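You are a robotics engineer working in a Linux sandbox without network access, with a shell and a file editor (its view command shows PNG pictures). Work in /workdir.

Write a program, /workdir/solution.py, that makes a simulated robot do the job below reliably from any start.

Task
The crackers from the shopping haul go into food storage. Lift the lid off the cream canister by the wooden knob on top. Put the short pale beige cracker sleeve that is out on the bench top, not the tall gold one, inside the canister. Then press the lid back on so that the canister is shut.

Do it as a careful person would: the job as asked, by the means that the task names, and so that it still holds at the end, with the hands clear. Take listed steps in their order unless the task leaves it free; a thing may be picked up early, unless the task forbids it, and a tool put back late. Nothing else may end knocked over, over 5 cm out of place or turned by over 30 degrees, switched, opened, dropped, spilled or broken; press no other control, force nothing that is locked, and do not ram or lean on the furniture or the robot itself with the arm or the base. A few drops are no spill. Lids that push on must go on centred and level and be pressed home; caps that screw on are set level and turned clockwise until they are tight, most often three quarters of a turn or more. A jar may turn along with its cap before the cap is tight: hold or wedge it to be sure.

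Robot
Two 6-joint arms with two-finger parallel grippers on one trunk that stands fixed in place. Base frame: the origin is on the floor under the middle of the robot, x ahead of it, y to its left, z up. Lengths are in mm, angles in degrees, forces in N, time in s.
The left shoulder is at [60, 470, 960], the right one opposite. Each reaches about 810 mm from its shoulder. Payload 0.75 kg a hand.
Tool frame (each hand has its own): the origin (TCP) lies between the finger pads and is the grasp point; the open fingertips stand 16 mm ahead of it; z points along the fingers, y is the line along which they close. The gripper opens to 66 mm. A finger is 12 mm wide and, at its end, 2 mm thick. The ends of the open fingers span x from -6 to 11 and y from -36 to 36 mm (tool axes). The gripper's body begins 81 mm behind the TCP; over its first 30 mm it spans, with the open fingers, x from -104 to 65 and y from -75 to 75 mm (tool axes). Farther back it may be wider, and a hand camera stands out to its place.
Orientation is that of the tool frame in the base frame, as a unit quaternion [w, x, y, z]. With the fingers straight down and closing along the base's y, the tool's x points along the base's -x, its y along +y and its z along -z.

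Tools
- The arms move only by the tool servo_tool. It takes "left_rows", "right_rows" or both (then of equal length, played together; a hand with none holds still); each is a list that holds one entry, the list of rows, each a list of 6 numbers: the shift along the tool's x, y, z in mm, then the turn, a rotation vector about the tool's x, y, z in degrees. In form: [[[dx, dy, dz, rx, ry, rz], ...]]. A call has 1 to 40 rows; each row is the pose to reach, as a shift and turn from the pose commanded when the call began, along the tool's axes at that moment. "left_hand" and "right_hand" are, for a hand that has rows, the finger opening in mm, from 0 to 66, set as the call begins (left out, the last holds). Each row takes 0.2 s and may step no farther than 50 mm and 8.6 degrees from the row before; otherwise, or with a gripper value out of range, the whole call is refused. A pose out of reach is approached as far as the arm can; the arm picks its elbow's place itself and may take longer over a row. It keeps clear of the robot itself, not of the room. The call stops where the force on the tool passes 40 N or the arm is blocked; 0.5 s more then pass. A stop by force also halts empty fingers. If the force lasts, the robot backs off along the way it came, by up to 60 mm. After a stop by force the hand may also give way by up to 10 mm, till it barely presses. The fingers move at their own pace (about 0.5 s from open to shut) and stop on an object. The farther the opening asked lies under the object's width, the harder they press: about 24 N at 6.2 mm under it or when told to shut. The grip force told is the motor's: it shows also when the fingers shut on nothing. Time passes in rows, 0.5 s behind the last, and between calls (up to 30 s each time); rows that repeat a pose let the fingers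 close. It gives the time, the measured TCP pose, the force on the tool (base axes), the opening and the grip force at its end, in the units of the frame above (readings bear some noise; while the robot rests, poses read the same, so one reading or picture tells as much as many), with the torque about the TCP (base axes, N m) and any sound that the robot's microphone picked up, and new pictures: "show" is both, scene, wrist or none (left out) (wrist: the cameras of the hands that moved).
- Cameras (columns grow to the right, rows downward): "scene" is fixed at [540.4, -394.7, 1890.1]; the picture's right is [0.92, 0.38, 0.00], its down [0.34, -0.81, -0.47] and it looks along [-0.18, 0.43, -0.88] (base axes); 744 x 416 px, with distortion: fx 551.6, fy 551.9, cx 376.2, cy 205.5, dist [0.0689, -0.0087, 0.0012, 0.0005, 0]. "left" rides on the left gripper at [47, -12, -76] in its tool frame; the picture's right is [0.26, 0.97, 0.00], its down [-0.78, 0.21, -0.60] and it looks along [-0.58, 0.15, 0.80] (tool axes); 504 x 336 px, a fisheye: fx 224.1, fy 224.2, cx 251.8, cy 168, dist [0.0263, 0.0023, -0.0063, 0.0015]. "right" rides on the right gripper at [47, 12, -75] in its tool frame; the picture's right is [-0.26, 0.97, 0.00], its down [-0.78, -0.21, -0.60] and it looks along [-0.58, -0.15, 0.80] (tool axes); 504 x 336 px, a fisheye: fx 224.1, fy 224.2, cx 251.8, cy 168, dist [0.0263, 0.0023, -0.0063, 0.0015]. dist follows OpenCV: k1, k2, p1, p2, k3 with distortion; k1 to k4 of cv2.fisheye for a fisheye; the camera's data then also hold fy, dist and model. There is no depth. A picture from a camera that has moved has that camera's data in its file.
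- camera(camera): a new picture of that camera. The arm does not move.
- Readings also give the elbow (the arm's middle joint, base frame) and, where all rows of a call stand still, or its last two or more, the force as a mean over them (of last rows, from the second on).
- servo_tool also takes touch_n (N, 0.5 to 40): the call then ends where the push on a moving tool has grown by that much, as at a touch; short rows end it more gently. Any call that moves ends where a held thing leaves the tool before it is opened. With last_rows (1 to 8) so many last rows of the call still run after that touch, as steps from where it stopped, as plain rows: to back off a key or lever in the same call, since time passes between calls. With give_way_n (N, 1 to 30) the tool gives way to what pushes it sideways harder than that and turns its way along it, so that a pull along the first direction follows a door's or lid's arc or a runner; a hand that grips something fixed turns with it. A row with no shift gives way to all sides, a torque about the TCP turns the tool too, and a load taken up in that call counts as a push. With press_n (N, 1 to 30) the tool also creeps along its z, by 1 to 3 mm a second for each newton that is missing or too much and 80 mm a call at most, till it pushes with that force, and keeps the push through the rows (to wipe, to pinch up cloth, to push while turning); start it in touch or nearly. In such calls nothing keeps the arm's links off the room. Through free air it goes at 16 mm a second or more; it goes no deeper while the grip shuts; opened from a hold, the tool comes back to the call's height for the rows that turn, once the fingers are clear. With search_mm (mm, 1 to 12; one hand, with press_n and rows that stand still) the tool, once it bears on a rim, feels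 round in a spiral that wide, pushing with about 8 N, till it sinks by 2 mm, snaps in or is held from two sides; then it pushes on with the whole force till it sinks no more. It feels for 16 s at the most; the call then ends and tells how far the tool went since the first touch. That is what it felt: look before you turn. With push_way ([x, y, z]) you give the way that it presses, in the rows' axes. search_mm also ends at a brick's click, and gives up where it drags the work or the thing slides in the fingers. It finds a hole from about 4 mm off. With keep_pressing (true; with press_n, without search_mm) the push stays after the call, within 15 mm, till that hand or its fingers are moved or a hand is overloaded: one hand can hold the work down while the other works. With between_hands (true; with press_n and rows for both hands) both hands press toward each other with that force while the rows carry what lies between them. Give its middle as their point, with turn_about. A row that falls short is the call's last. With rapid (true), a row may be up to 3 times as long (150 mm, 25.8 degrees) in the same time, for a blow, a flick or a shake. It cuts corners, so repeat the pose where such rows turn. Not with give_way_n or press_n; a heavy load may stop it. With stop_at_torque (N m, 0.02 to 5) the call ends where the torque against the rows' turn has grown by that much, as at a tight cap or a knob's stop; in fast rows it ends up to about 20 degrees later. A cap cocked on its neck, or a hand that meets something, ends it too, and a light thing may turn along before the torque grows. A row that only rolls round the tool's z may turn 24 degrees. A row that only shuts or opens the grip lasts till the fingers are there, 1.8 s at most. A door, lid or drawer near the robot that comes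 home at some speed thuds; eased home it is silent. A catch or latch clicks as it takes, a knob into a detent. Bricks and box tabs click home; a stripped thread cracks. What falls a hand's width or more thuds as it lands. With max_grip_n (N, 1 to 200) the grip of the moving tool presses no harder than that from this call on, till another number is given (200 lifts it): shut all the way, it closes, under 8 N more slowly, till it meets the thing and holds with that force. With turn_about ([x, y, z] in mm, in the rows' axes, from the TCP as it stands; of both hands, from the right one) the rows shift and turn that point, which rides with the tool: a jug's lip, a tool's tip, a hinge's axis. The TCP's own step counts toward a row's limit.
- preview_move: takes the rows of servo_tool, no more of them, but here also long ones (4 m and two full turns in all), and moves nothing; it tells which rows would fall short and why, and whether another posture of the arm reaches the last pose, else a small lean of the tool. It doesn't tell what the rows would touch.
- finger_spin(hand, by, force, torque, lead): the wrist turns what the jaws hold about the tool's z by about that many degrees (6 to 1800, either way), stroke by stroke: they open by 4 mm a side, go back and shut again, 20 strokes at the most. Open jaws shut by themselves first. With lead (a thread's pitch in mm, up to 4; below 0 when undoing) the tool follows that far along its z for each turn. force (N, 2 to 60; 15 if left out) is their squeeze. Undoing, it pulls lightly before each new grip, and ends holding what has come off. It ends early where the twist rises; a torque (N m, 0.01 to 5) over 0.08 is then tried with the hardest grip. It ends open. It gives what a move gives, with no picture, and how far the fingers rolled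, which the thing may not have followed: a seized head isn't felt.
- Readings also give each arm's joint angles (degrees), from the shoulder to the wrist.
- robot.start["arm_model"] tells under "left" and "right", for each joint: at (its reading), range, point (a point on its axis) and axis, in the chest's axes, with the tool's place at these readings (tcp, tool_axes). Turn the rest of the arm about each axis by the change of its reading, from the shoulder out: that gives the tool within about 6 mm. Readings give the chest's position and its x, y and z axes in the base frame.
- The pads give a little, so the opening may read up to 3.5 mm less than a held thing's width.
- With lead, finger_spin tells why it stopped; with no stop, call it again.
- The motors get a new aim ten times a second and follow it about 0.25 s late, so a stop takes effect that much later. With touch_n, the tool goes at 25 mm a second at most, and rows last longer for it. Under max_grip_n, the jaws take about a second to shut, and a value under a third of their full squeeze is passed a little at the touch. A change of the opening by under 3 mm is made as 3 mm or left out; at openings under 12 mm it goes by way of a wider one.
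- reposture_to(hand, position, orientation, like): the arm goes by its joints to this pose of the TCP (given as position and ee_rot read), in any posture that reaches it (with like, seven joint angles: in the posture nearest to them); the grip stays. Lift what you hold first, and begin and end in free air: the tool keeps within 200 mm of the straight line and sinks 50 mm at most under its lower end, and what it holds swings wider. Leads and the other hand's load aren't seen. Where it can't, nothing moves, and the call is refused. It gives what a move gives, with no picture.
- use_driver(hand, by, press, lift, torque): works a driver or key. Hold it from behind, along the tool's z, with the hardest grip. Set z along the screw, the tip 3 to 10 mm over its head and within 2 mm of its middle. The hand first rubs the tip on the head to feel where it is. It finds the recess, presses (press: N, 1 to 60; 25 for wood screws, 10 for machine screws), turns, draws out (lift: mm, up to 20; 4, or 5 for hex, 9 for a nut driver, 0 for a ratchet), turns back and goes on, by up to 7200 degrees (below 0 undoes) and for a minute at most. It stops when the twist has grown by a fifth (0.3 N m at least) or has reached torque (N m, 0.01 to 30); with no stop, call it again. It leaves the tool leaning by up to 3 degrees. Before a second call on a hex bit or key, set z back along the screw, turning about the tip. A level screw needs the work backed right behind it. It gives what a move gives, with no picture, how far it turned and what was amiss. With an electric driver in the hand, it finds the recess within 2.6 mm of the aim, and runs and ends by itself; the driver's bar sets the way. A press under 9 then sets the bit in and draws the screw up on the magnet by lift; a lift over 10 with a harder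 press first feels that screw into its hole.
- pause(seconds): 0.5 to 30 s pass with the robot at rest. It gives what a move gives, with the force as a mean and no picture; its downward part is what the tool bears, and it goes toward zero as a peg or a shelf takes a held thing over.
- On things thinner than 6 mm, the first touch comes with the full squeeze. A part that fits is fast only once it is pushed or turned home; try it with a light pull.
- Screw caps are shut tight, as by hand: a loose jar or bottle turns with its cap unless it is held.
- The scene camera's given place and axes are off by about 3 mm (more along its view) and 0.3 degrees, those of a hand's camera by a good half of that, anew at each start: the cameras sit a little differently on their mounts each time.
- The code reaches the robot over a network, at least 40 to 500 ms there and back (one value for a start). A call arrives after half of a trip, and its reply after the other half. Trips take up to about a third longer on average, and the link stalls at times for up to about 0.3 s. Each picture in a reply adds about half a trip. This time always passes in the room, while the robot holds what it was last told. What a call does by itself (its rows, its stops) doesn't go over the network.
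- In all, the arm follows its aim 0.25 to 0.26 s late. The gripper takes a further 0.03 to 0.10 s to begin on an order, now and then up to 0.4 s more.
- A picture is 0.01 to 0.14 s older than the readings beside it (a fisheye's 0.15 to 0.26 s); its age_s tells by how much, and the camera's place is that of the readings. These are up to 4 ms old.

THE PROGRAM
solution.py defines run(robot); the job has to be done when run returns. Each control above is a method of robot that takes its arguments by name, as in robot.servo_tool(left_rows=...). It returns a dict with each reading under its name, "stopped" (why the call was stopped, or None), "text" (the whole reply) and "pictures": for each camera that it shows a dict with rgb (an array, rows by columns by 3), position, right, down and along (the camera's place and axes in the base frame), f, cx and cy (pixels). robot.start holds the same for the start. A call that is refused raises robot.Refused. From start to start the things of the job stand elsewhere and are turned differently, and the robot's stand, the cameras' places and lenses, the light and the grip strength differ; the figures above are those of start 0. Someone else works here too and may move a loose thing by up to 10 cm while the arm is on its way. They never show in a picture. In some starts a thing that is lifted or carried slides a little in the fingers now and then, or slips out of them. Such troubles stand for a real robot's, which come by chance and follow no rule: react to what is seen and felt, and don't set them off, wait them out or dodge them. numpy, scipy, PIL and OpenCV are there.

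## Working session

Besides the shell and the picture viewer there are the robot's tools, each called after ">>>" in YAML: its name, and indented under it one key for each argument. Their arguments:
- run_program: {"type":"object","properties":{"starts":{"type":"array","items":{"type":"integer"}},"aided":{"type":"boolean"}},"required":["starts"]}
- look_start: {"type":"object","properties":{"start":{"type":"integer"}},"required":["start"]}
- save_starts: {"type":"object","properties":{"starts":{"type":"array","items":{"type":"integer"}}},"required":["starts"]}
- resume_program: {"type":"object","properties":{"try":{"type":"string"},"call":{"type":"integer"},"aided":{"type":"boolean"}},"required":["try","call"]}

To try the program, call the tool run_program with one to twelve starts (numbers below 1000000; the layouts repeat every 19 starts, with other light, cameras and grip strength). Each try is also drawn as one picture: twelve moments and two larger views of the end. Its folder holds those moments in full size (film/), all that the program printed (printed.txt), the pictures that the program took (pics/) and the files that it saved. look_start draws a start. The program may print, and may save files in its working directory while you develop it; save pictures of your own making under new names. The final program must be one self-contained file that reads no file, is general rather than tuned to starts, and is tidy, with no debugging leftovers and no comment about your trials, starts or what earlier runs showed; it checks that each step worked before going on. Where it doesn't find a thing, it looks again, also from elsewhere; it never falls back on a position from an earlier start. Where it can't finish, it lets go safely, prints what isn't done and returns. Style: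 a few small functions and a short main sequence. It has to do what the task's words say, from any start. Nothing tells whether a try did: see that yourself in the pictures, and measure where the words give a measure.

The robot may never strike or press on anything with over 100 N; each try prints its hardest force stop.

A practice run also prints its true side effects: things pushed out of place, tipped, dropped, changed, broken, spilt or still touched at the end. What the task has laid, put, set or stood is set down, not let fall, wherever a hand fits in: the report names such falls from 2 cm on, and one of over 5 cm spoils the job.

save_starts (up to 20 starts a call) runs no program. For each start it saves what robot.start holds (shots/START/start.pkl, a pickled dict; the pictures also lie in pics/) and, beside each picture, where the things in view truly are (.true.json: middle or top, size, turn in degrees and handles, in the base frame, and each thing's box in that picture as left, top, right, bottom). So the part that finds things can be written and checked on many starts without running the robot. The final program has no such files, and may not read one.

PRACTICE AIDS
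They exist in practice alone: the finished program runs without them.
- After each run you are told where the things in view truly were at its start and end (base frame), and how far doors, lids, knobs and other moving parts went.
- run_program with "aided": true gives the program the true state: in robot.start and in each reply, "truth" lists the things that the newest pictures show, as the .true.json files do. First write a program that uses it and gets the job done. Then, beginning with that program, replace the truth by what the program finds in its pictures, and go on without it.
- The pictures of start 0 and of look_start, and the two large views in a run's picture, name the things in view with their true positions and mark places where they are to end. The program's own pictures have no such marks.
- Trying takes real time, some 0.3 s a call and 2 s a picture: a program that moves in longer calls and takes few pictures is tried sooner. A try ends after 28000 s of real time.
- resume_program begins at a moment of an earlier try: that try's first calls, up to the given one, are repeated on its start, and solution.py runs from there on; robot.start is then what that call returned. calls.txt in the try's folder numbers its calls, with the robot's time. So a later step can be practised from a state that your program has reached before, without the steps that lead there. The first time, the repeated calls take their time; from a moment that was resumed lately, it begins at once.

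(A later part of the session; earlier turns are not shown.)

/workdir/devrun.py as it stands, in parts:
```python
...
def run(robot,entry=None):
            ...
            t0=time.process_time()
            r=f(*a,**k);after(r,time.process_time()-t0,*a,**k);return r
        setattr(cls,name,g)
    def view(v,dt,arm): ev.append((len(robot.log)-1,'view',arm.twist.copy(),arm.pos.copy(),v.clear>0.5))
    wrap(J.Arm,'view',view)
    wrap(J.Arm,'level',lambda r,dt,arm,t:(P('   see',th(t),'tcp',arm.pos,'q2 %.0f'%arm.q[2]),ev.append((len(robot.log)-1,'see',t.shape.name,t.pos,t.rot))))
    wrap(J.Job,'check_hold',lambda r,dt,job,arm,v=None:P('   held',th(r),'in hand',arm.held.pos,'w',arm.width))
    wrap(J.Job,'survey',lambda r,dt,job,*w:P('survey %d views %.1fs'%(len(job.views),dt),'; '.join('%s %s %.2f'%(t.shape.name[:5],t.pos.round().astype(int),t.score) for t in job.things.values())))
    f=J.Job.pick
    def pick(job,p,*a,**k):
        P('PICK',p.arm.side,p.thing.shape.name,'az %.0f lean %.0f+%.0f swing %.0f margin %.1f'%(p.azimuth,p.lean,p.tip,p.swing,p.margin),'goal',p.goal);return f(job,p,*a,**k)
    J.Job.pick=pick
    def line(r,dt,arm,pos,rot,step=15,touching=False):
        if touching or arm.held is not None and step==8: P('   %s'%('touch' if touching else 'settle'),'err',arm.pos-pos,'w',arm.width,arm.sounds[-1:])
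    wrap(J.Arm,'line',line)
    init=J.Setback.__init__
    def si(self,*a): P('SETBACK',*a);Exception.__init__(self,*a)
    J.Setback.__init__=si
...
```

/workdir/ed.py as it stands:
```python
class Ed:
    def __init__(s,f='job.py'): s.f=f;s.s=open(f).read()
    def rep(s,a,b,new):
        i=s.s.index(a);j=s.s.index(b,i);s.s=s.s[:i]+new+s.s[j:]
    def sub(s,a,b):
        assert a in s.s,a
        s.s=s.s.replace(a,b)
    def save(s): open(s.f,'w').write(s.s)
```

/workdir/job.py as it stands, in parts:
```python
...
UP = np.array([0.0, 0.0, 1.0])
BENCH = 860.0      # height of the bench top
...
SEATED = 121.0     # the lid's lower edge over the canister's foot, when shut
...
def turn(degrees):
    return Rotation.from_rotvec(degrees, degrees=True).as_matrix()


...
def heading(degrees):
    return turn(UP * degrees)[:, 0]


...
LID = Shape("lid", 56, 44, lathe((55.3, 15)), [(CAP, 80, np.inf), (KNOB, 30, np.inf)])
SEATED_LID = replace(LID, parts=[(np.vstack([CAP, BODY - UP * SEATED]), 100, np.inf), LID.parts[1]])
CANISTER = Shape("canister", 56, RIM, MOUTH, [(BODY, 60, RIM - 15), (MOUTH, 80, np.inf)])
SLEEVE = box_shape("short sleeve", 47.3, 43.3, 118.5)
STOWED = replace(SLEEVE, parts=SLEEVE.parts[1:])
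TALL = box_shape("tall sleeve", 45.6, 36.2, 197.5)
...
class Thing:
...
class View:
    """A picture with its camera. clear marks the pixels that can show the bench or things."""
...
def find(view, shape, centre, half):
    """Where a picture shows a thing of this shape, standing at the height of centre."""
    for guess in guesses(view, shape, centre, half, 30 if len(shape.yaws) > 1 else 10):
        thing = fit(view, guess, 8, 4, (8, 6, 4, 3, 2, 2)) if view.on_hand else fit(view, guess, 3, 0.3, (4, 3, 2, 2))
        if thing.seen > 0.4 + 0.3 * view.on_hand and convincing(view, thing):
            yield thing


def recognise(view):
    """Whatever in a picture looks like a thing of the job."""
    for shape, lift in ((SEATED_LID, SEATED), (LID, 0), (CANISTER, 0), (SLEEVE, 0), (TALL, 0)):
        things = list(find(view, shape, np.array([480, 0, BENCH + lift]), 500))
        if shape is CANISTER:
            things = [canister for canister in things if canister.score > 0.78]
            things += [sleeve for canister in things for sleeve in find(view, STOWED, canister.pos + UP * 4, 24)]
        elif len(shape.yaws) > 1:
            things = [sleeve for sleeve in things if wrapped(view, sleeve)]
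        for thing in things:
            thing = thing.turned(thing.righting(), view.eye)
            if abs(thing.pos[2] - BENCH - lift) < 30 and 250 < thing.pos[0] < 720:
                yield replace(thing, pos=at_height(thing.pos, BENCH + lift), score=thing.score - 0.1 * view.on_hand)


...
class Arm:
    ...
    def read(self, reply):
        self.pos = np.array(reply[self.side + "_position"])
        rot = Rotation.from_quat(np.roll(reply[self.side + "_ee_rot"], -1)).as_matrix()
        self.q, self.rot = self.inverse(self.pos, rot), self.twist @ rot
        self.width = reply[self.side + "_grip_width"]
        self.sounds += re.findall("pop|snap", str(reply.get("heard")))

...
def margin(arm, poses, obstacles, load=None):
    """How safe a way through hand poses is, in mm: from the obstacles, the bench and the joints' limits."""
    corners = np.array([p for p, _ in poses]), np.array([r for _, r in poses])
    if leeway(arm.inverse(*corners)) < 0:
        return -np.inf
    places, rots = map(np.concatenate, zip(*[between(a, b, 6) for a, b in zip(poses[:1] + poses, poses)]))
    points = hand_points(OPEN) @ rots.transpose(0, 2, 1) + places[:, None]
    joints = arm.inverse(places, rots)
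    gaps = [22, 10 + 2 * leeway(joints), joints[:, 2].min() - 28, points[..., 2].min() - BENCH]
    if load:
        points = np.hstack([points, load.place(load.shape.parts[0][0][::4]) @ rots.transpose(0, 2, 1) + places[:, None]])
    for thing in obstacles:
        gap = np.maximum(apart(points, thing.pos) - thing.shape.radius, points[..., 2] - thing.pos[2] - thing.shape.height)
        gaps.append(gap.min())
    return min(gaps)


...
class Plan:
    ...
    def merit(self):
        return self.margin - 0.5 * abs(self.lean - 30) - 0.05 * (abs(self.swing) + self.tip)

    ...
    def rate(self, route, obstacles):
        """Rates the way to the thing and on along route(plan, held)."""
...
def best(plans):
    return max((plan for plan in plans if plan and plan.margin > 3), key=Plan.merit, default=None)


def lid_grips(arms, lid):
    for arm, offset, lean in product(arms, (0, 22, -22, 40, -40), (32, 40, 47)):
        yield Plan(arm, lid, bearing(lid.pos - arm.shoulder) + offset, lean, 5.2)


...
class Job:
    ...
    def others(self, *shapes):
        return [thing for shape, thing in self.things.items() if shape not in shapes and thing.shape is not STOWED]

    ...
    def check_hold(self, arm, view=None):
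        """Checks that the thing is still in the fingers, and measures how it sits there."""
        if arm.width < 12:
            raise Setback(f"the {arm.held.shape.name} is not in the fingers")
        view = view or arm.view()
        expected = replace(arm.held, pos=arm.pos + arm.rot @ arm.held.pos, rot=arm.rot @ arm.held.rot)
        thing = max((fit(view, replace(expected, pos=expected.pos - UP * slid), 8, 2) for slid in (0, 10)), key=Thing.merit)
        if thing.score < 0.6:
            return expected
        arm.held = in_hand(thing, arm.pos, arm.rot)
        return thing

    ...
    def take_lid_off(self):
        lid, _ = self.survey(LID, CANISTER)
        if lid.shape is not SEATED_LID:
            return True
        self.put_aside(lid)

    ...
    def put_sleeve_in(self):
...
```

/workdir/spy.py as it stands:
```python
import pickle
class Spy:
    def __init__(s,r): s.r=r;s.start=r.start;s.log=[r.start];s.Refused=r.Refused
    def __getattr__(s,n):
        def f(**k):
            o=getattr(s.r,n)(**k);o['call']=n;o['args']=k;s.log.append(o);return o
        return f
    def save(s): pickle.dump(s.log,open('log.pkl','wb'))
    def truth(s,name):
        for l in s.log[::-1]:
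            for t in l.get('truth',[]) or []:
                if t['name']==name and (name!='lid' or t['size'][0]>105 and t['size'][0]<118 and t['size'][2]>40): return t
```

```bash
cd /workdir; python - <<'E'
from ed import Ed
e=Ed()
e.sub('''        things = list(find(view, shape, np.array([480, 0, BENCH + lift]), 500))
        if shape is CANISTER:
            things = [canister for canister in things if canister.score > 0.78]
            things += [sleeve for canister in things for sleeve in find(view, STOWED, canister.pos + UP * 4, 24)]
''','''        things = list(find(view, shape, np.array([480, 0, BENCH + lift]), 500))
        if shape is CANISTER:
            things += [sleeve for canister in things for sleeve in find(view, STOWED, canister.pos + UP * 4, 24)]
            things = [thing for thing in things if thing.score > 0.82]
''')
e.sub("expected.pos - UP * slid), 8, 2)","expected.pos - UP * slid), 8, 4)")
e.sub("joints[:, 2].min() - 28,","1.5 * (joints[:, 2].min() - 28),")
e.sub("self.margin - 0.5 * abs(self.lean - 30) -","self.margin - 0.02 * (self.lean - 27) ** 2 -")
e.save()
s=open('devrun.py').read()
s=s.replace("    f=J.Job.pick\n","""    tf=J.Job.track
    def track(job,arm,thing,half=0,tilt=0.3):
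        ev.append((len(robot.log),'track',thing,half,tilt,arm.held));return tf(job,arm,thing,half,tilt)
    J.Job.track=track
    f=J.Job.pick
""").replace("ev.append((len(robot.log),'track',thing,half,tilt,arm.held))","ev.append((len(robot.log),'track',[k for k,v in vars(J).items() if v is thing.shape][0],thing.pos,thing.rot,half,tilt))")
open('devrun.py','w').write(s)
E
cat t_plan.py
```

```text
import pickle,time,json,glob
from job import *
import job as J
np.set_printoptions(precision=1,suppress=True,linewidth=200)
class R: pass
for i in (0,1,3,14,2,15):
    s=pickle.load(open(f'shots/{i}/start.pkl','rb'));r=R();r.start=s
    j=Job(r);v=View(s['pictures']['scene']);t0=time.time()
    j.things=sort_out(recognise(v));j.views=[v]
    print(i,{k.name:(t.pos.round(),round(t.score,2)) for k,t in j.things.items()},round(time.time()-t0,1))
    lid=j.things[LID];j.things[CANISTER]=can=Thing(CANISTER,lid.pos-UP*SEATED)
    def show(p):
        print('    ',p and (p.arm.side,round(p.azimuth),p.lean,p.swing,p.tip,round(p.merit(),1),round(p.margin,1),p.goal-can.pos),round(time.time()-t0,1))
    j.survey=lambda *a:None
    got=[]
    j.shift=lambda p:(show(p),got.append(p))
    j.stow=lambda p,c:show(p)
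    j.take_lid_off();j.things[LID]=Thing(LID,got[-1].goal)
    j.put_sleeve_in();p=got[-1];j.things[SLEEVE]=Thing(SLEEVE,p.goal,turn(UP*p.swing)@p.thing.rot)
    j.put_sleeve_in()
```

```bash
cd /workdir; cat > t_plan.py <<'E'
import pickle,time,sys
from job import *
np.set_printoptions(precision=0,suppress=True,linewidth=200)
class R: pass
LAY={0:(501,-45),1:(401,-45),3:(551,-95),4:(401,-95),5:(451,-95),6:(401,-145)}
class Done(Exception): pass
def trial(i,move=None):
    s=pickle.load(open(f'shots/{i}/start.pkl','rb'));r=R();r.start=s
    j=Job(r);j.views=[View(s['pictures']['scene'])];C=np.array([*LAY[i],860.])
    j.things={LID:Thing(SEATED_LID,C+UP*SEATED),CANISTER:Thing(CANISTER,C),SLEEVE:Thing(SLEEVE,C+[-20,200,0]),TALL:Thing(TALL,C+[-10,370,0])}
    j.row=C[0]-7;o=[];t0=time.time()
    if move:
        k,d=move
        for sh in ([LID,CANISTER] if k is CANISTER else [k]): j.things[sh].pos=j.things[sh].pos+d
    def show(p): o.append('%s %s az%.0f l%d+%d sw%d m%.0f %s'%(p.arm.side[0],p.thing.shape.name[:3],p.azimuth%360,p.lean,p.tip,p.swing,p.margin,(p.goal-C)[:2]))
    j.survey=lambda *a:[j.things[x] for x in a]
    def shift(p): show(p);j.things[p.thing.shape]=Thing(LID if p.thing.shape==LID else SLEEVE,p.goal,turn(UP*p.swing)@p.thing.rot)
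    def stow(p,c): show(p);j.things[SLEEVE]=Thing(STOWED,c.pos)
    j.shift,j.stow=shift,stow
    try:
        j.take_lid_off()
        for _ in range(4):
            if j.put_sleeve_in(): break
        p=best(replace(g,goal=j.things[CANISTER].pos+UP*SEATED).rate(shifting_route,j.others(LID,CANISTER)) for g in lid_grips(j.arms,j.things[LID]))
        show(p) if p else o.append('!! no lid plan')
    except Setback as e: o.append('!! '+str(e))
    print(i,move and (move[0].name[:3],move[1][:2]) or '',' | '.join(o),'%.0fs'%(time.time()-t0),flush=True)
if len(sys.argv)<2:
    for i in LAY: trial(i)
else:
    rng=np.random.default_rng(int(sys.argv[1]))
    for n in range(int(sys.argv[2])):
        trial(int(rng.choice(list(LAY))),([CANISTER,SLEEVE,SLEEVE,TALL][rng.integers(4)],rng.uniform(50,100)*heading(rng.uniform(0,360))))
E
python t_plan.py
```

```text
0  r lid az66 l40+0 sw0 m22 [ -14. -165.] | l sho az0 l30+0 sw30 m22 [-80. 111.] | r sho az30 l37+22 sw0 m20 [0. 0.] | r lid az71 l40+0 sw0 m22 [0. 0.] 3s
1  r lid az73 l32+0 sw0 m22 [   0. -185.] | l sho az0 l30+0 sw15 m22 [-80. 106.] | r sho az15 l30+22 sw0 m22 [0. 0.] | r lid az13 l32+0 sw0 m22 [0. 0.] 5s
3  r lid az59 l40+0 sw0 m22 [   0. -185.] | l sho az0 l44+0 sw0 m22 [-80.  97.] | r sho az0 l44+22 sw0 m21 [0. 0.] | r lid az61 l40+0 sw0 m22 [0. 0.] 3s
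4  r lid az70 l32+0 sw0 m22 [   0. -185.] | l sho az0 l30+0 sw0 m22 [-80.  88.] | r sho az0 l30+22 sw0 m22 [0. 0.] | r lid az7 l32+0 sw0 m22 [0. 0.] 6s
5  r lid az66 l32+0 sw0 m22 [   0. -185.] | l sho az0 l30+0 sw0 m22 [-80.  92.] | r sho az0 l30+22 sw0 m22 [0. 0.] | r lid az4 l32+0 sw0 m22 [0. 0.] 5s
6  r lid az66 l32+0 sw0 m22 [ -56. -145.] | l sho az0 l30+0 sw0 m22 [-80. 112.] | r sho az0 l30+12 sw0 m22 [0. 0.] | r lid az10 l32+0 sw0 m22 [0. 0.] 8s
```

```bash
cd /workdir; (python t_plan.py 1 22 > /tmp/p1.txt &) ; python t_plan.py 2 22 > /tmp/p2.txt; sleep 20; cat /tmp/p1.txt /tmp/p2.txt | sed 's/r lid az[0-9]* l[0-9]*+0 sw0 m22 \[[^]]*\]/L/g' | cut -c1-190
```

```text
3 ('sho', array([60., 77.])) L | !! there is no way to bring the sleeve to the canister 3s
5 ('tal', array([-58.,  30.])) L | l sho az0 l30+0 sw0 m22 [-80.  92.] | r sho az0 l30+22 sw0 m22 [0. 0.] | L 5s
1 ('tal', array([-67., -22.])) L | l sho az0 l30+0 sw15 m22 [-80. 106.] | r sho az15 l30+22 sw0 m22 [0. 0.] | L 5s
0 ('can', array([-85., -21.])) L | l sho az0 l30+0 sw30 m22 [-80. 162.] | r sho az30 l52+22 sw0 m17 [-85. -21.] | L 3s
5 ('sho', array([-29.,  84.])) L | l sho az0 l44+0 sw0 m21 [-80.  90.] | r sho az0 l30+22 sw0 m22 [0. 0.] | L 5s
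0 ('sho', array([-47.,  32.])) L | l sho az0 l30+0 sw30 m22 [-80. 127.] | r sho az30 l44+22 sw0 m22 [0. 0.] | L 3s
6 ('can', array([  0., -63.])) L | r sho az90 l37+12 sw0 m22 [  0. -63.] | L 0s
0 ('sho', array([74., -9.])) L | l sho az0 l37+0 sw30 m22 [-80. 107.] | r sho az30 l37+22 sw0 m20 [0. 0.] | L 3s
5 ('tal', array([-83., -22.])) L | l sho az0 l30+0 sw0 m22 [-80.  92.] | r sho az0 l30+22 sw0 m22 [0. 0.] | L 5s
6 ('sho', array([ 57., -11.])) L | l sho az0 l44+0 sw0 m22 [-80.  90.] | r sho az0 l30+0 sw0 m22 [0. 0.] | L 7s
3 ('sho', array([-40., -39.])) L | l sho az0 l44+0 sw0 m16 [-80.  89.] | r sho az0 l44+22 sw0 m22 [0. 0.] | L 3s
3 ('tal', array([ 70., -40.])) L | l sho az0 l44+0 sw0 m22 [-80.  97.] | r sho az0 l44+22 sw0 m21 [0. 0.] | L 3s
3 ('can', array([-74.,  19.])) L | l sho az0 l37+0 sw30 m19 [-80. 186.] | l sho az300 l52+12 sw0 m17 [-74.  19.] | L 2s
3 ('can', array([ 49., -66.])) L | l sho az0 l37+0 sw-30 m22 [-80.  76.] | r sho az60 l44+12 sw0 m22 [ 49. -66.] | L 6s
1 ('sho', array([ 34., -53.])) L | l sho az270 l30+0 sw15 m22 [-80. 106.] | r sho az15 l30+22 sw0 m22 [0. 0.] | L 5s
4 ('sho', array([  1., -76.])) L | l sho az270 l30+0 sw0 m22 [-80.  88.] | r sho az0 l30+22 sw0 m22 [0. 0.] | L 6s
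0 ('can', array([-37., -83.])) L | l sho az0 l37+0 sw15 m22 [-80.  72.] | r sho az15 l37+22 sw0 m22 [-37. -83.] | L 4s
5 ('tal', array([ 19., -56.])) L | l sho az0 l44+0 sw0 m22 [-80.  92.] | r sho az0 l30+22 sw0 m22 [0. 0.] | L 5s
3 ('can', array([ 33., -43.])) L | l sho az0 l37+0 sw-30 m22 [-80.  77.] | r sho az60 l37+12 sw0 m18 [ 33. -43.] | L 5s
5 ('tal', array([-92.,  16.])) L | l sho az0 l30+0 sw0 m22 [-80.  92.] | r sho az0 l30+22 sw0 m22 [0. 0.] | L 5s
4 ('sho', array([-31., -40.])) L | l sho az0 l30+0 sw0 m22 [-80. 103.] | r sho az0 l30+22 sw0 m22 [0. 0.] | L 7s
1 ('sho', array([-18.,  90.])) L | l sho az0 l44+0 sw15 m9 [-80. 105.] | r sho az15 l30+22 sw0 m22 [0. 0.] | L 4s
6 ('sho', array([ 25., -60.])) L | r sho az0 l37+22 sw0 m22 [0. 0.] | L 0s
3 ('can', array([-11., -79.])) L | l sho az0 l37+0 sw-30 m22 [-80. 104.] | r sho az60 l37+12 sw0 m21 [-11. -79.] | L 5s
6 ('can', array([-8., 52.])) L | l sho az0 l30+0 sw15 m22 [-80. 180.] | r sho az15 l30+22 sw0 m22 [-8. 52.] | L 6s
1 ('sho', array([46., 63.])) L | l sho az0 l37+0 sw15 m3 [-80. 106.] | r sho az15 l30+22 sw0 m22 [0. 0.] | L 4s
5 ('sho', array([-74.,  39.])) L | l sho az0 l30+0 sw15 m22 [-80. 123.] | r sho az15 l30+22 sw0 m22 [0. 0.] | L 5s
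1 ('sho', array([-40., -90.])) L | l sho az270 l37+12 sw0 m15 [0. 0.] | L 0s
3 ('sho', array([-34.,  49.])) L | l sho az0 l44+0 sw0 m20 [-80.  95.] | r sho az0 l44+22 sw0 m22 [0. 0.] | L 3s
4 ('sho', array([ 15., -93.])) r lid az70 l32+0 sw0 m19 [   0. -185.] | l sho az270 l30+0 sw0 m22 [-80.  89.] | r sho az0 l30+22 sw0 m22 [0. 0.] | L 6s
6 ('sho', array([-95.,  17.])) L | r sho az90 l30+12 sw0 m19 [0. 0.] | L 0s
4 ('sho', array([44., 34.])) L | l sho az0 l30+0 sw0 m22 [-80.  88.] | r sho az0 l30+22 sw0 m22 [0. 0.] | L 5s
6 ('can', array([-40., -85.])) L | r sho az90 l37+12 sw0 m22 [-40. -85.] | L 0s
3 ('tal', array([-68.,  46.])) L | l sho az0 l44+0 sw0 m22 [-80.  97.] | r sho az0 l44+22 sw0 m21 [0. 0.] | L 3s
4 ('sho', array([ 52., -61.])) L | l sho az270 l37+0 sw0 m22 [-80.  86.] | r sho az0 l30+22 sw0 m22 [0. 0.] | L 5s
1 ('sho', array([-71., -62.])) L | l sho az0 l30+0 sw15 m22 [-80. 103.] | r sho az15 l30+22 sw0 m22 [0. 0.] | L 6s
0 ('tal', array([-26., -70.])) L | l sho az0 l60+0 sw30 m4 [-80. 111.] | r sho az30 l37+22 sw0 m20 [0. 0.] | L 3s
4 ('sho', array([16., 74.])) L | l sho az0 l60+0 sw0 m9 [-80.  89.] | r sho az0 l30+22 sw0 m22 [0. 0.] | L 6s
1 ('can', array([-15., -50.])) L | l sho az0 l30+0 sw15 m22 [-80.  79.] | r sho az15 l30+22 sw0 m22 [-15. -50.] | L 6s
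4 ('sho', array([ 48., -82.])) L | l sho az270 l37+0 sw0 m22 [-80. 105.] | r sho az0 l30+22 sw0 m22 [0. 0.] | L 5s
3 ('sho', array([-83., -54.])) L | l sho az270 l37+0 sw15 m21 [-80.  93.] | r sho az15 l37+22 sw0 m22 [0. 0.] | L 5s
0 ('tal', array([23., 66.])) L | l sho az0 l30+0 sw30 m22 [-80. 111.] | r sho az30 l37+22 sw0 m20 [0. 0.] | L 3s
6 ('can', array([-47., -36.])) L | r sho az90 l37+12 sw0 m18 [-47. -36.] | L 0s
0 ('can', array([ 25., -44.])) L | l sho az0 l37+0 sw15 m22 [-80.  70.] | r sho az15 l37+22 sw0 m22 [ 25. -44.] | r lid az55 l32+0 sw0 m20 [ 25. -44.] 5s
```

>>> run_program:
  starts: [41,44,45,46,47,48,49,50,51,52,53,54]
  aided: true

```text
start 41: the program ran to its end; ended at 390 s after 155 calls; force stops 0; side effects: none; picture: runs/021_start41/film.png
truly, at the start (base frame, mm): canister middle [551.0, -95.0, 927.0], turned -90.0 degrees; chicken cracker sleeve middle [531.0, 105.0, 920.0], turned -90.0 degrees; lid middle [551.0, -95.0, 1003.0], turned -90.0 degrees; butter cracker sleeve middle [541.0, 275.0, 959.0], turned -90.0 degrees
truly, at the end (base frame, mm): canister middle [547.0, -88.0, 927.0], turned -91.0 degrees; butter cracker sleeve middle [541.0, 275.0, 959.0], turned -90.0 degrees; lid middle [547.0, -88.0, 1002.0], turned -91.0 degrees
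truly, parts that move: bench scale tare button slides from 0 (shut) to 2 (open) mm: -0 at the start, -0 to -0 on the way, -0 at the end; clip turns from 0 (shut) to 100 (open) degrees: 0 at the start, 0 to 0 on the way, 0 at the end; ink pad lid turns from 0 (shut) to 180 (open) degrees: -0 at the start, -0 to -0 on the way, -0 at the end; right bench cupboard door turns from 0 (shut) to 108 (open) degrees: 0 at the start, 0 to 0 on the way, 0 at the end; cash key slides from 0 (shut) to 3 (open) mm: -0 at the start, -0 to -0 on the way, -0 at the end; total key slides from 0 (shut) to 3 (open) mm: -0 at the start, -0 to -0 on the way, -0 at the end; no sale key slides from 0 (shut) to 3 (open) mm: -0 at the start, -0 to -0 on the way, -0 at the end; clear key slides from 0 (shut) to 3 (open) mm: -0 at the start, -0 to -0 on the way, -0 at the end

start 44: the program ran to its end; ended at 651 s after 273 calls; force stops 0; side effects: none; picture: runs/021_start44/film.png
truly, at the start (base frame, mm): canister middle [401.0, -145.0, 927.0], turned -90.0 degrees; chicken cracker sleeve middle [381.0, 55.0, 920.0], turned -90.0 degrees; lid middle [401.0, -145.0, 1003.0], turned -90.0 degrees; butter cracker sleeve middle [391.0, 225.0, 959.0], turned -90.0 degrees; flap middle [578.0, 657.0, 1072.0], turned to -0.0 degrees (shut 0.0, open 170.0); butter cracker box middle [578.0, 657.0, 966.0], turned 84.0 degrees; flap middle [668.0, 627.0, 1050.0], turned to -0.0 degrees (shut 0.0, open 170.0); bench scale tare button middle [564.0, -305.0, 879.0], slid to -0.0 (shut 0.0, open 2.0); cash drawer middle [417.0, 420.0, 749.0], slid to 0.0 (shut 0.0, open 270.0); clip middle [612.0, -365.0, 928.0], turned to 0.0 degrees (shut 0.0, open 100.0)
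truly, at the end (base frame, mm): canister middle [405.0, -130.0, 927.0], turned -90.0 degrees; butter cracker sleeve middle [391.0, 225.0, 959.0], turned -90.0 degrees; lid middle [405.0, -130.0, 1003.0], turned -85.0 degrees; clip middle [612.0, -365.0, 928.0], turned to 0.0 degrees (shut 0.0, open 100.0); flap middle [578.0, 657.0, 1072.0], turned to -0.0 degrees (shut 0.0, open 170.0); bench scale tare button middle [564.0, -305.0, 879.0], slid to -0.0 (shut 0.0, open 2.0); large food tub lid middle [620.0, -510.0, 936.0], turned -87.0 degrees
truly, parts that move: flap turns from 0 (shut) to 170 (open) degrees: -0 at the start, -0 to -0 on the way, -0 at the end; flap turns from 0 (shut) to 170 (open) degrees: -0 at the start, -0 to -0 on the way, -0 at the end; bench scale tare button slides from 0 (shut) to 2 (open) mm: -0 at the start, -0 to -0 on the way, -0 at the end; cash drawer slides from 0 (shut) to 270 (open) mm: 0 at the start, 0 to 0 on the way, 0 at the end; clip turns from 0 (shut) to 100 (open) degrees: 0 at the start, 0 to 0 on the way, 0 at the end; flap turns from 0 (shut) to 170 (open) degrees: -0 at the start, -0 to -0 on the way, -0 at the end; ink pad lid turns from 0 (shut) to 180 (open) degrees: -0 at the start, -0 to -0 on the way, -0 at the end; right bench cupboard door turns from 0 (shut) to 108 (open) degrees: 0 at the start, 0 to 0 on the way, 0 at the end
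Starting over: the right arm was stopped in row 10 (right hand): the held thing left the tool; the commanded pose is now the measured one
Starting over: the lid did not snap home

start 45: the program ran to its end; ended at 475 s after 161 calls; force stops 0; side effects: none; picture: runs/021_start45/film.png
truly, at the start (base frame, mm): canister middle [501.0, -45.0, 927.0], turned -90.0 degrees; chicken cracker sleeve middle [481.0, 155.0, 920.0], turned -90.0 degrees; lid middle [501.0, -45.0, 1003.0], turned -90.0 degrees; butter cracker sleeve middle [491.0, 325.0, 959.0], turned -90.0 degrees
truly, at the end (base frame, mm): canister middle [500.0, -40.0, 927.0], turned -91.0 degrees; butter cracker sleeve middle [491.0, 325.0, 959.0], turned -90.0 degrees; lid middle [500.0, -40.0, 1003.0], turned -91.0 degrees
truly, parts that move: bench scale tare button slides from 0 (shut) to 2 (open) mm: -0 at the start, -0 to -0 on the way, -0 at the end; clip turns from 0 (shut) to 100 (open) degrees: 0 at the start, 0 to 0 on the way, 0 at the end; ink pad lid turns from 0 (shut) to 180 (open) degrees: -0 at the start, -0 to -0 on the way, -0 at the end; right bench cupboard door turns from 0 (shut) to 108 (open) degrees: 0 at the start, 0 to 0 on the way, 0 at the end; cash key slides from 0 (shut) to 3 (open) mm: -0 at the start, -0 to -0 on the way, -0 at the end; total key slides from 0 (shut) to 3 (open) mm: -0 at the start, -0 to -0 on the way, -0 at the end; no sale key slides from 0 (shut) to 3 (open) mm: -0 at the start, -0 to -0 on the way, -0 at the end; print key slides from 0 (shut) to 3 (open) mm: -0 at the start, -0 to -0 on the way, -0 at the end

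start 46: the program ran to its end; ended at 443 s after 160 calls; force stops 0; side effects: none; picture: runs/021_start46/film.png
truly, at the start (base frame, mm): canister middle [451.0, -95.0, 927.0], turned -90.0 degrees; chicken cracker sleeve middle [431.0, 105.0, 920.0], turned -90.0 degrees; lid middle [451.0, -95.0, 1003.0], turned -90.0 degrees; butter cracker sleeve middle [441.0, 275.0, 959.0], turned -90.0 degrees
truly, at the end (base frame, mm): canister middle [448.0, -102.0, 927.0], turned -89.0 degrees; butter cracker sleeve middle [441.0, 275.0, 959.0], turned -90.0 degrees; lid middle [448.0, -102.0, 1003.0], turned -89.0 degrees
truly, parts that move: bench scale tare button slides from 0 (shut) to 2 (open) mm: -0 at the start, -0 to -0 on the way, -0 at the end; clip turns from 0 (shut) to 100 (open) degrees: 0 at the start, 0 to 0 on the way, 0 at the end; ink pad lid turns from 0 (shut) to 180 (open) degrees: -0 at the start, -0 to -0 on the way, -0 at the end; right bench cupboard door turns from 0 (shut) to 108 (open) degrees: 0 at the start, 0 to 0 on the way, 0 at the end; cash key slides from 0 (shut) to 3 (open) mm: -0 at the start, -0 to -0 on the way, -0 at the end; total key slides from 0 (shut) to 3 (open) mm: -0 at the start, -0 to -0 on the way, -0 at the end; no sale key slides from 0 (shut) to 3 (open) mm: -0 at the start, -0 to -0 on the way, -0 at the end; clear key slides from 0 (shut) to 3 (open) mm: -0 at the start, -0 to -0 on the way, -0 at the end

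start 47: the program ran to its end; ended at 428 s after 160 calls; force stops 0; side effects: none; picture: runs/021_start47/film.png
truly, at the start (base frame, mm): canister middle [501.0, -45.0, 927.0], turned -90.0 degrees; chicken cracker sleeve middle [481.0, 155.0, 920.0], turned -90.0 degrees; lid middle [501.0, -45.0, 1003.0], turned -90.0 degrees; butter cracker sleeve middle [491.0, 325.0, 959.0], turned -90.0 degrees
truly, at the end (base frame, mm): canister middle [501.0, -45.0, 927.0], turned -90.0 degrees; butter cracker sleeve middle [491.0, 325.0, 959.0], turned -90.0 degrees; lid middle [501.0, -45.0, 1003.0], turned -91.0 degrees
truly, parts that move: clip turns from 0 (shut) to 100 (open) degrees: 0 at the start, 0 to 0 on the way, 0 at the end; bench scale tare button slides from 0 (shut) to 2 (open) mm: -0 at the start, -0 to -0 on the way, -0 at the end; ink pad lid turns from 0 (shut) to 180 (open) degrees: -0 at the start, -0 to -0 on the way, -0 at the end; right bench cupboard door turns from 0 (shut) to 108 (open) degrees: 0 at the start, 0 to 0 on the way, 0 at the end; cash key slides from 0 (shut) to 3 (open) mm: -0 at the start, -0 to -0 on the way, -0 at the end; total key slides from 0 (shut) to 3 (open) mm: -0 at the start, -0 to -0 on the way, -0 at the end; no sale key slides from 0 (shut) to 3 (open) mm: -0 at the start, -0 to -0 on the way, -0 at the end; print key slides from 0 (shut) to 3 (open) mm: -0 at the start, -0 to -0 on the way, -0 at the end

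start 48: the program ran to its end; ended at 415 s after 152 calls; force stops 0; side effects: none; picture: runs/021_start48/film.png
truly, at the start (base frame, mm): canister middle [401.0, -145.0, 927.0], turned -90.0 degrees; chicken cracker sleeve middle [381.0, 55.0, 920.0], turned -90.0 degrees; lid middle [401.0, -145.0, 1003.0], turned -90.0 degrees; butter cracker sleeve middle [391.0, 225.0, 959.0], turned -90.0 degrees; flap middle [578.0, 657.0, 1072.0], turned to -0.0 degrees (shut 0.0, open 170.0); butter cracker box middle [578.0, 657.0, 966.0], turned 84.0 degrees; flap middle [668.0, 627.0, 1050.0], turned to -0.0 degrees (shut 0.0, open 170.0); cash drawer middle [417.0, 420.0, 749.0], slid to 0.0 (shut 0.0, open 270.0)
truly, at the end (base frame, mm): canister middle [406.0, -140.0, 927.0], turned -90.0 degrees; butter cracker sleeve middle [391.0, 225.0, 959.0], turned -90.0 degrees; lid middle [406.0, -140.0, 1003.0], turned -91.0 degrees; flap middle [578.0, 657.0, 1072.0], turned to -0.0 degrees (shut 0.0, open 170.0); clip middle [612.0, -365.0, 928.0], turned to 0.0 degrees (shut 0.0, open 100.0); bench scale tare button middle [564.0, -305.0, 879.0], slid to -0.0 (shut 0.0, open 2.0); large food tub lid middle [620.0, -510.0, 936.0], turned -87.0 degrees
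truly, parts that move: flap turns from 0 (shut) to 170 (open) degrees: -0 at the start, -0 to -0 on the way, -0 at the end; flap turns from 0 (shut) to 170 (open) degrees: -0 at the start, -0 to -0 on the way, -0 at the end; cash drawer slides from 0 (shut) to 270 (open) mm: 0 at the start, 0 to 0 on the way, 0 at the end; flap turns from 0 (shut) to 170 (open) degrees: -0 at the start, -0 to -0 on the way, -0 at the end; bench scale tare button slides from 0 (shut) to 2 (open) mm: -0 at the start, -0 to -0 on the way, -0 at the end; clip turns from 0 (shut) to 100 (open) degrees: 0 at the start, 0 to 0 on the way, 0 at the end; ink pad lid turns from 0 (shut) to 180 (open) degrees: -0 at the start, -0 to -0 on the way, -0 at the end; cash key slides from 0 (shut) to 3 (open) mm: -0 at the start, -0 to -0 on the way, -0 at the end

start 49: the program ran to its end; ended at 495 s after 178 calls; force stops 0; side effects: none; picture: runs/021_start49/film.png
truly, at the start (base frame, mm): canister middle [401.0, -145.0, 927.0], turned -90.0 degrees; chicken cracker sleeve middle [381.0, 55.0, 920.0], turned -90.0 degrees; lid middle [401.0, -145.0, 1003.0], turned -90.0 degrees; butter cracker sleeve middle [391.0, 225.0, 959.0], turned -90.0 degrees; flap middle [578.0, 657.0, 1072.0], turned to -0.0 degrees (shut 0.0, open 170.0); butter cracker box middle [578.0, 657.0, 966.0], turned 84.0 degrees; flap middle [668.0, 627.0, 1050.0], turned to -0.0 degrees (shut 0.0, open 170.0); bench scale tare button middle [564.0, -305.0, 879.0], slid to -0.0 (shut 0.0, open 2.0); cash drawer middle [417.0, 420.0, 749.0], slid to 0.0 (shut 0.0, open 270.0)
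truly, at the end (base frame, mm): canister middle [402.0, -147.0, 927.0], turned -88.0 degrees; butter cracker sleeve middle [391.0, 225.0, 959.0], turned -90.0 degrees; lid middle [402.0, -147.0, 1003.0], turned -92.0 degrees; flap middle [578.0, 657.0, 1072.0], turned to -0.0 degrees (shut 0.0, open 170.0); clip middle [612.0, -365.0, 928.0], turned to 0.0 degrees (shut 0.0, open 100.0); bench scale tare button middle [564.0, -305.0, 879.0], slid to -0.0 (shut 0.0, open 2.0); large food tub lid middle [620.0, -510.0, 936.0], turned -87.0 degrees
truly, parts that move: flap turns from 0 (shut) to 170 (open) degrees: -0 at the start, -0 to -0 on the way, -0 at the end; flap turns from 0 (shut) to 170 (open) degrees: -0 at the start, -0 to -0 on the way, -0 at the end; bench scale tare button slides from 0 (shut) to 2 (open) mm: -0 at the start, -0 to -0 on the way, -0 at the end; cash drawer slides from 0 (shut) to 270 (open) mm: 0 at the start, 0 to 0 on the way, 0 at the end; flap turns from 0 (shut) to 170 (open) degrees: -0 at the start, -0 to -0 on the way, -0 at the end; clip turns from 0 (shut) to 100 (open) degrees: 0 at the start, 0 to 0 on the way, 0 at the end; ink pad lid turns from 0 (shut) to 180 (open) degrees: -0 at the start, -0 to -0 on the way, -0 at the end; right bench cupboard door turns from 0 (shut) to 108 (open) degrees: 0 at the start, 0 to 0 on the way, 0 at the end

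start 50: the program ran to its end; ended at 437 s after 161 calls; force stops 0; side effects: none; picture: runs/021_start50/film.png
truly, at the start (base frame, mm): canister middle [401.0, -95.0, 927.0], turned -90.0 degrees; chicken cracker sleeve middle [381.0, 105.0, 920.0], turned -90.0 degrees; lid middle [401.0, -95.0, 1003.0], turned -90.0 degrees; butter cracker sleeve middle [391.0, 275.0, 959.0], turned -90.0 degrees; ink pad lid middle [583.0, 125.0, 876.0], turned to -0.0 degrees (shut 0.0, open 180.0); ink pad middle [584.0, 125.0, 865.0], turned -90.0 degrees
truly, at the end (base frame, mm): canister middle [401.0, -87.0, 927.0], turned -91.0 degrees; butter cracker sleeve middle [391.0, 275.0, 959.0], turned -90.0 degrees; lid middle [401.0, -87.0, 1003.0], turned -92.0 degrees; clip middle [612.0, -315.0, 928.0], turned to 0.0 degrees (shut 0.0, open 100.0); large food tub lid middle [620.0, -460.0, 936.0], turned -87.0 degrees; bench scale tare button middle [564.0, -255.0, 879.0], slid to -0.0 (shut 0.0, open 2.0); flap middle [578.0, 706.0, 1072.0], turned to -0.0 degrees (shut 0.0, open 170.0)
truly, parts that move: ink pad lid turns from 0 (shut) to 180 (open) degrees: -0 at the start, -0 to -0 on the way, -0 at the end; flap turns from 0 (shut) to 170 (open) degrees: -0 at the start, -0 to -0 on the way, -0 at the end; bench scale tare button slides from 0 (shut) to 2 (open) mm: -0 at the start, -0 to -0 on the way, -0 at the end; clip turns from 0 (shut) to 100 (open) degrees: 0 at the start, 0 to 0 on the way, 0 at the end; cash key slides from 0 (shut) to 3 (open) mm: -0 at the start, -0 to -0 on the way, -0 at the end; total key slides from 0 (shut) to 3 (open) mm: -0 at the start, -0 to -0 on the way, -0 at the end; no sale key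 slides from 0 (shut) to 3 (open) mm: -0 at the start, -0 to -0 on the way, -0 at the end; print key slides from 0 (shut) to 3 (open) mm: -0 at the start, -0 to -0 on the way, -0 at the end

start 51: the program ran to its end; ended at 428 s after 160 calls; force stops 0; side effects: none; picture: runs/021_start51/film.png
truly, at the start (base frame, mm): canister middle [501.0, -45.0, 927.0], turned -90.0 degrees; chicken cracker sleeve middle [481.0, 155.0, 920.0], turned -90.0 degrees; butter cracker sleeve middle [491.0, 325.0, 959.0], turned -90.0 degrees
truly, at the end (base frame, mm): canister middle [505.0, -39.0, 927.0], turned -90.0 degrees; butter cracker sleeve middle [491.0, 325.0, 959.0], turned -90.0 degrees; lid middle [505.0, -39.0, 1002.0], turned -90.0 degrees
truly, parts that move: bench scale tare button slides from 0 (shut) to 2 (open) mm: -0 at the start, -0 to -0 on the way, -0 at the end; clip turns from 0 (shut) to 100 (open) degrees: 0 at the start, 0 to 0 on the way, 0 at the end; ink pad lid turns from 0 (shut) to 180 (open) degrees: -0 at the start, -0 to -0 on the way, -0 at the end; print key slides from 0 (shut) to 3 (open) mm: -0 at the start, -0 to -0 on the way, -0 at the end; right bench cupboard door turns from 0 (shut) to 108 (open) degrees: 0 at the start, 0 to 0 on the way, 0 at the end; cash key slides from 0 (shut) to 3 (open) mm: -0 at the start, -0 to -0 on the way, -0 at the end; total key slides from 0 (shut) to 3 (open) mm: -0 at the start, -0 to -0 on the way, -0 at the end; no sale key slides from 0 (shut) to 3 (open) mm: -0 at the start, -0 to -0 on the way, -0 at the end

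start 52: the program ran to its end; ended at 470 s after 197 calls; force stops 0; side effects: none; picture: runs/021_start52/film.png
truly, at the start (base frame, mm): canister middle [451.0, -95.0, 927.0], turned -90.0 degrees; chicken cracker sleeve middle [431.0, 105.0, 920.0], turned -90.0 degrees; lid middle [451.0, -95.0, 1003.0], turned -90.0 degrees; butter cracker sleeve middle [441.0, 275.0, 959.0], turned -90.0 degrees; flap middle [628.0, 706.0, 1072.0], turned to -0.0 degrees (shut 0.0, open 170.0)
truly, at the end (base frame, mm): canister middle [447.0, -96.0, 927.0], turned -91.0 degrees; butter cracker sleeve middle [441.0, 275.0, 959.0], turned -90.0 degrees; lid middle [447.0, -96.0, 1003.0], turned -102.0 degrees
truly, parts that move: flap turns from 0 (shut) to 170 (open) degrees: -0 at the start, -0 to -0 on the way, -0 at the end; bench scale tare button slides from 0 (shut) to 2 (open) mm: -0 at the start, -0 to -0 on the way, -0 at the end; clip turns from 0 (shut) to 100 (open) degrees: 0 at the start, 0 to 0 on the way, 0 at the end; ink pad lid turns from 0 (shut) to 180 (open) degrees: -0 at the start, -0 to -0 on the way, -0 at the end; right bench cupboard door turns from 0 (shut) to 108 (open) degrees: 0 at the start, 0 to 0 on the way, 0 at the end; cash key slides from 0 (shut) to 3 (open) mm: -0 at the start, -0 to -0 on the way, -0 at the end; total key slides from 0 (shut) to 3 (open) mm: -0 at the start, -0 to -0 on the way, -0 at the end; no sale key slides from 0 (shut) to 3 (open) mm: -0 at the start, -0 to -0 on the way, -0 at the end
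Starting over: the right arm was stopped in row 24 (right hand): the held thing left the tool; the commanded pose is now the measured one

start 53: the program ran to its end; ended at 518 s after 191 calls; force stops 0; side effects: none; picture: runs/021_start53/film.png
truly, at the start (base frame, mm): canister middle [551.0, -95.0, 927.0], turned -90.0 degrees; chicken cracker sleeve middle [531.0, 105.0, 920.0], turned -90.0 degrees; lid middle [551.0, -95.0, 1003.0], turned -90.0 degrees; butter cracker sleeve middle [541.0, 275.0, 959.0], turned -90.0 degrees
truly, at the end (base frame, mm): canister middle [550.0, -93.0, 927.0], turned -91.0 degrees; butter cracker sleeve middle [541.0, 275.0, 959.0], turned -90.0 degrees; lid middle [550.0, -93.0, 1003.0], turned -100.0 degrees
truly, parts that move: bench scale tare button slides from 0 (shut) to 2 (open) mm: -0 at the start, -0 to -0 on the way, -0 at the end; clip turns from 0 (shut) to 100 (open) degrees: 0 at the start, 0 to 0 on the way, 0 at the end; ink pad lid turns from 0 (shut) to 180 (open) degrees: -0 at the start, -0 to -0 on the way, -0 at the end; right bench cupboard door turns from 0 (shut) to 108 (open) degrees: 0 at the start, 0 to 0 on the way, 0 at the end; cash key slides from 0 (shut) to 3 (open) mm: -0 at the start, -0 to -0 on the way, -0 at the end; total key slides from 0 (shut) to 3 (open) mm: -0 at the start, -0 to -0 on the way, -0 at the end; no sale key slides from 0 (shut) to 3 (open) mm: -0 at the start, -0 to -0 on the way, -0 at the end; clear key slides from 0 (shut) to 3 (open) mm: -0 at the start, -0 to -0 on the way, -0 at the end
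Starting over: the right arm was stopped in row 15 (right hand): the held thing left the tool; the commanded pose is now the measured one

start 54: the program ran to its end; ended at 473 s after 177 calls; force stops 0; side effects: none; picture: runs/021_start54/film.png
truly, at the start (base frame, mm): canister middle [401.0, -95.0, 927.0], turned -90.0 degrees; chicken cracker sleeve middle [381.0, 105.0, 920.0], turned -90.0 degrees; lid middle [401.0, -95.0, 1003.0], turned -90.0 degrees; butter cracker sleeve middle [391.0, 275.0, 959.0], turned -90.0 degrees; flap middle [578.0, 707.0, 1072.0], turned to -0.0 degrees (shut 0.0, open 170.0); butter cracker box middle [578.0, 707.0, 966.0], turned 84.0 degrees; flap middle [668.0, 677.0, 1050.0], turned to -0.0 degrees (shut 0.0, open 170.0); bench scale tare button middle [564.0, -255.0, 879.0], slid to -0.0 (shut 0.0, open 2.0); cash drawer middle [417.0, 470.0, 749.0], slid to 0.0 (shut 0.0, open 270.0)
truly, at the end (base frame, mm): canister middle [405.0, -92.0, 927.0], turned -91.0 degrees; butter cracker sleeve middle [391.0, 275.0, 959.0], turned -90.0 degrees; lid middle [405.0, -92.0, 1003.0], turned -90.0 degrees; large food tub lid middle [620.0, -460.0, 936.0], turned -87.0 degrees; clip middle [612.0, -315.0, 928.0], turned to 0.0 degrees (shut 0.0, open 100.0); bench scale tare button middle [564.0, -255.0, 879.0], slid to -0.0 (shut 0.0, open 2.0); large food tub middle [620.0, -460.0, 899.0], turned -87.0 degrees
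truly, parts that move: flap turns from 0 (shut) to 170 (open) degrees: -0 at the start, -0 to -0 on the way, -0 at the end; flap turns from 0 (shut) to 170 (open) degrees: -0 at the start, -0 to -0 on the way, -0 at the end; bench scale tare button slides from 0 (shut) to 2 (open) mm: -0 at the start, -0 to -0 on the way, -0 at the end; cash drawer slides from 0 (shut) to 270 (open) mm: 0 at the start, 0 to 0 on the way, 0 at the end; flap turns from 0 (shut) to 170 (open) degrees: -0 at the start, -0 to -0 on the way, -0 at the end; clip turns from 0 (shut) to 100 (open) degrees: 0 at the start, 0 to 0 on the way, 0 at the end; ink pad lid turns from 0 (shut) to 180 (open) degrees: -0 at the start, -0 to -0 on the way, -0 at the end; print key slides from 0 (shut) to 3 (open) mm: -0 at the start, -0 to -0 on the way, -0 at the end
Starting over: the lid has moved
```

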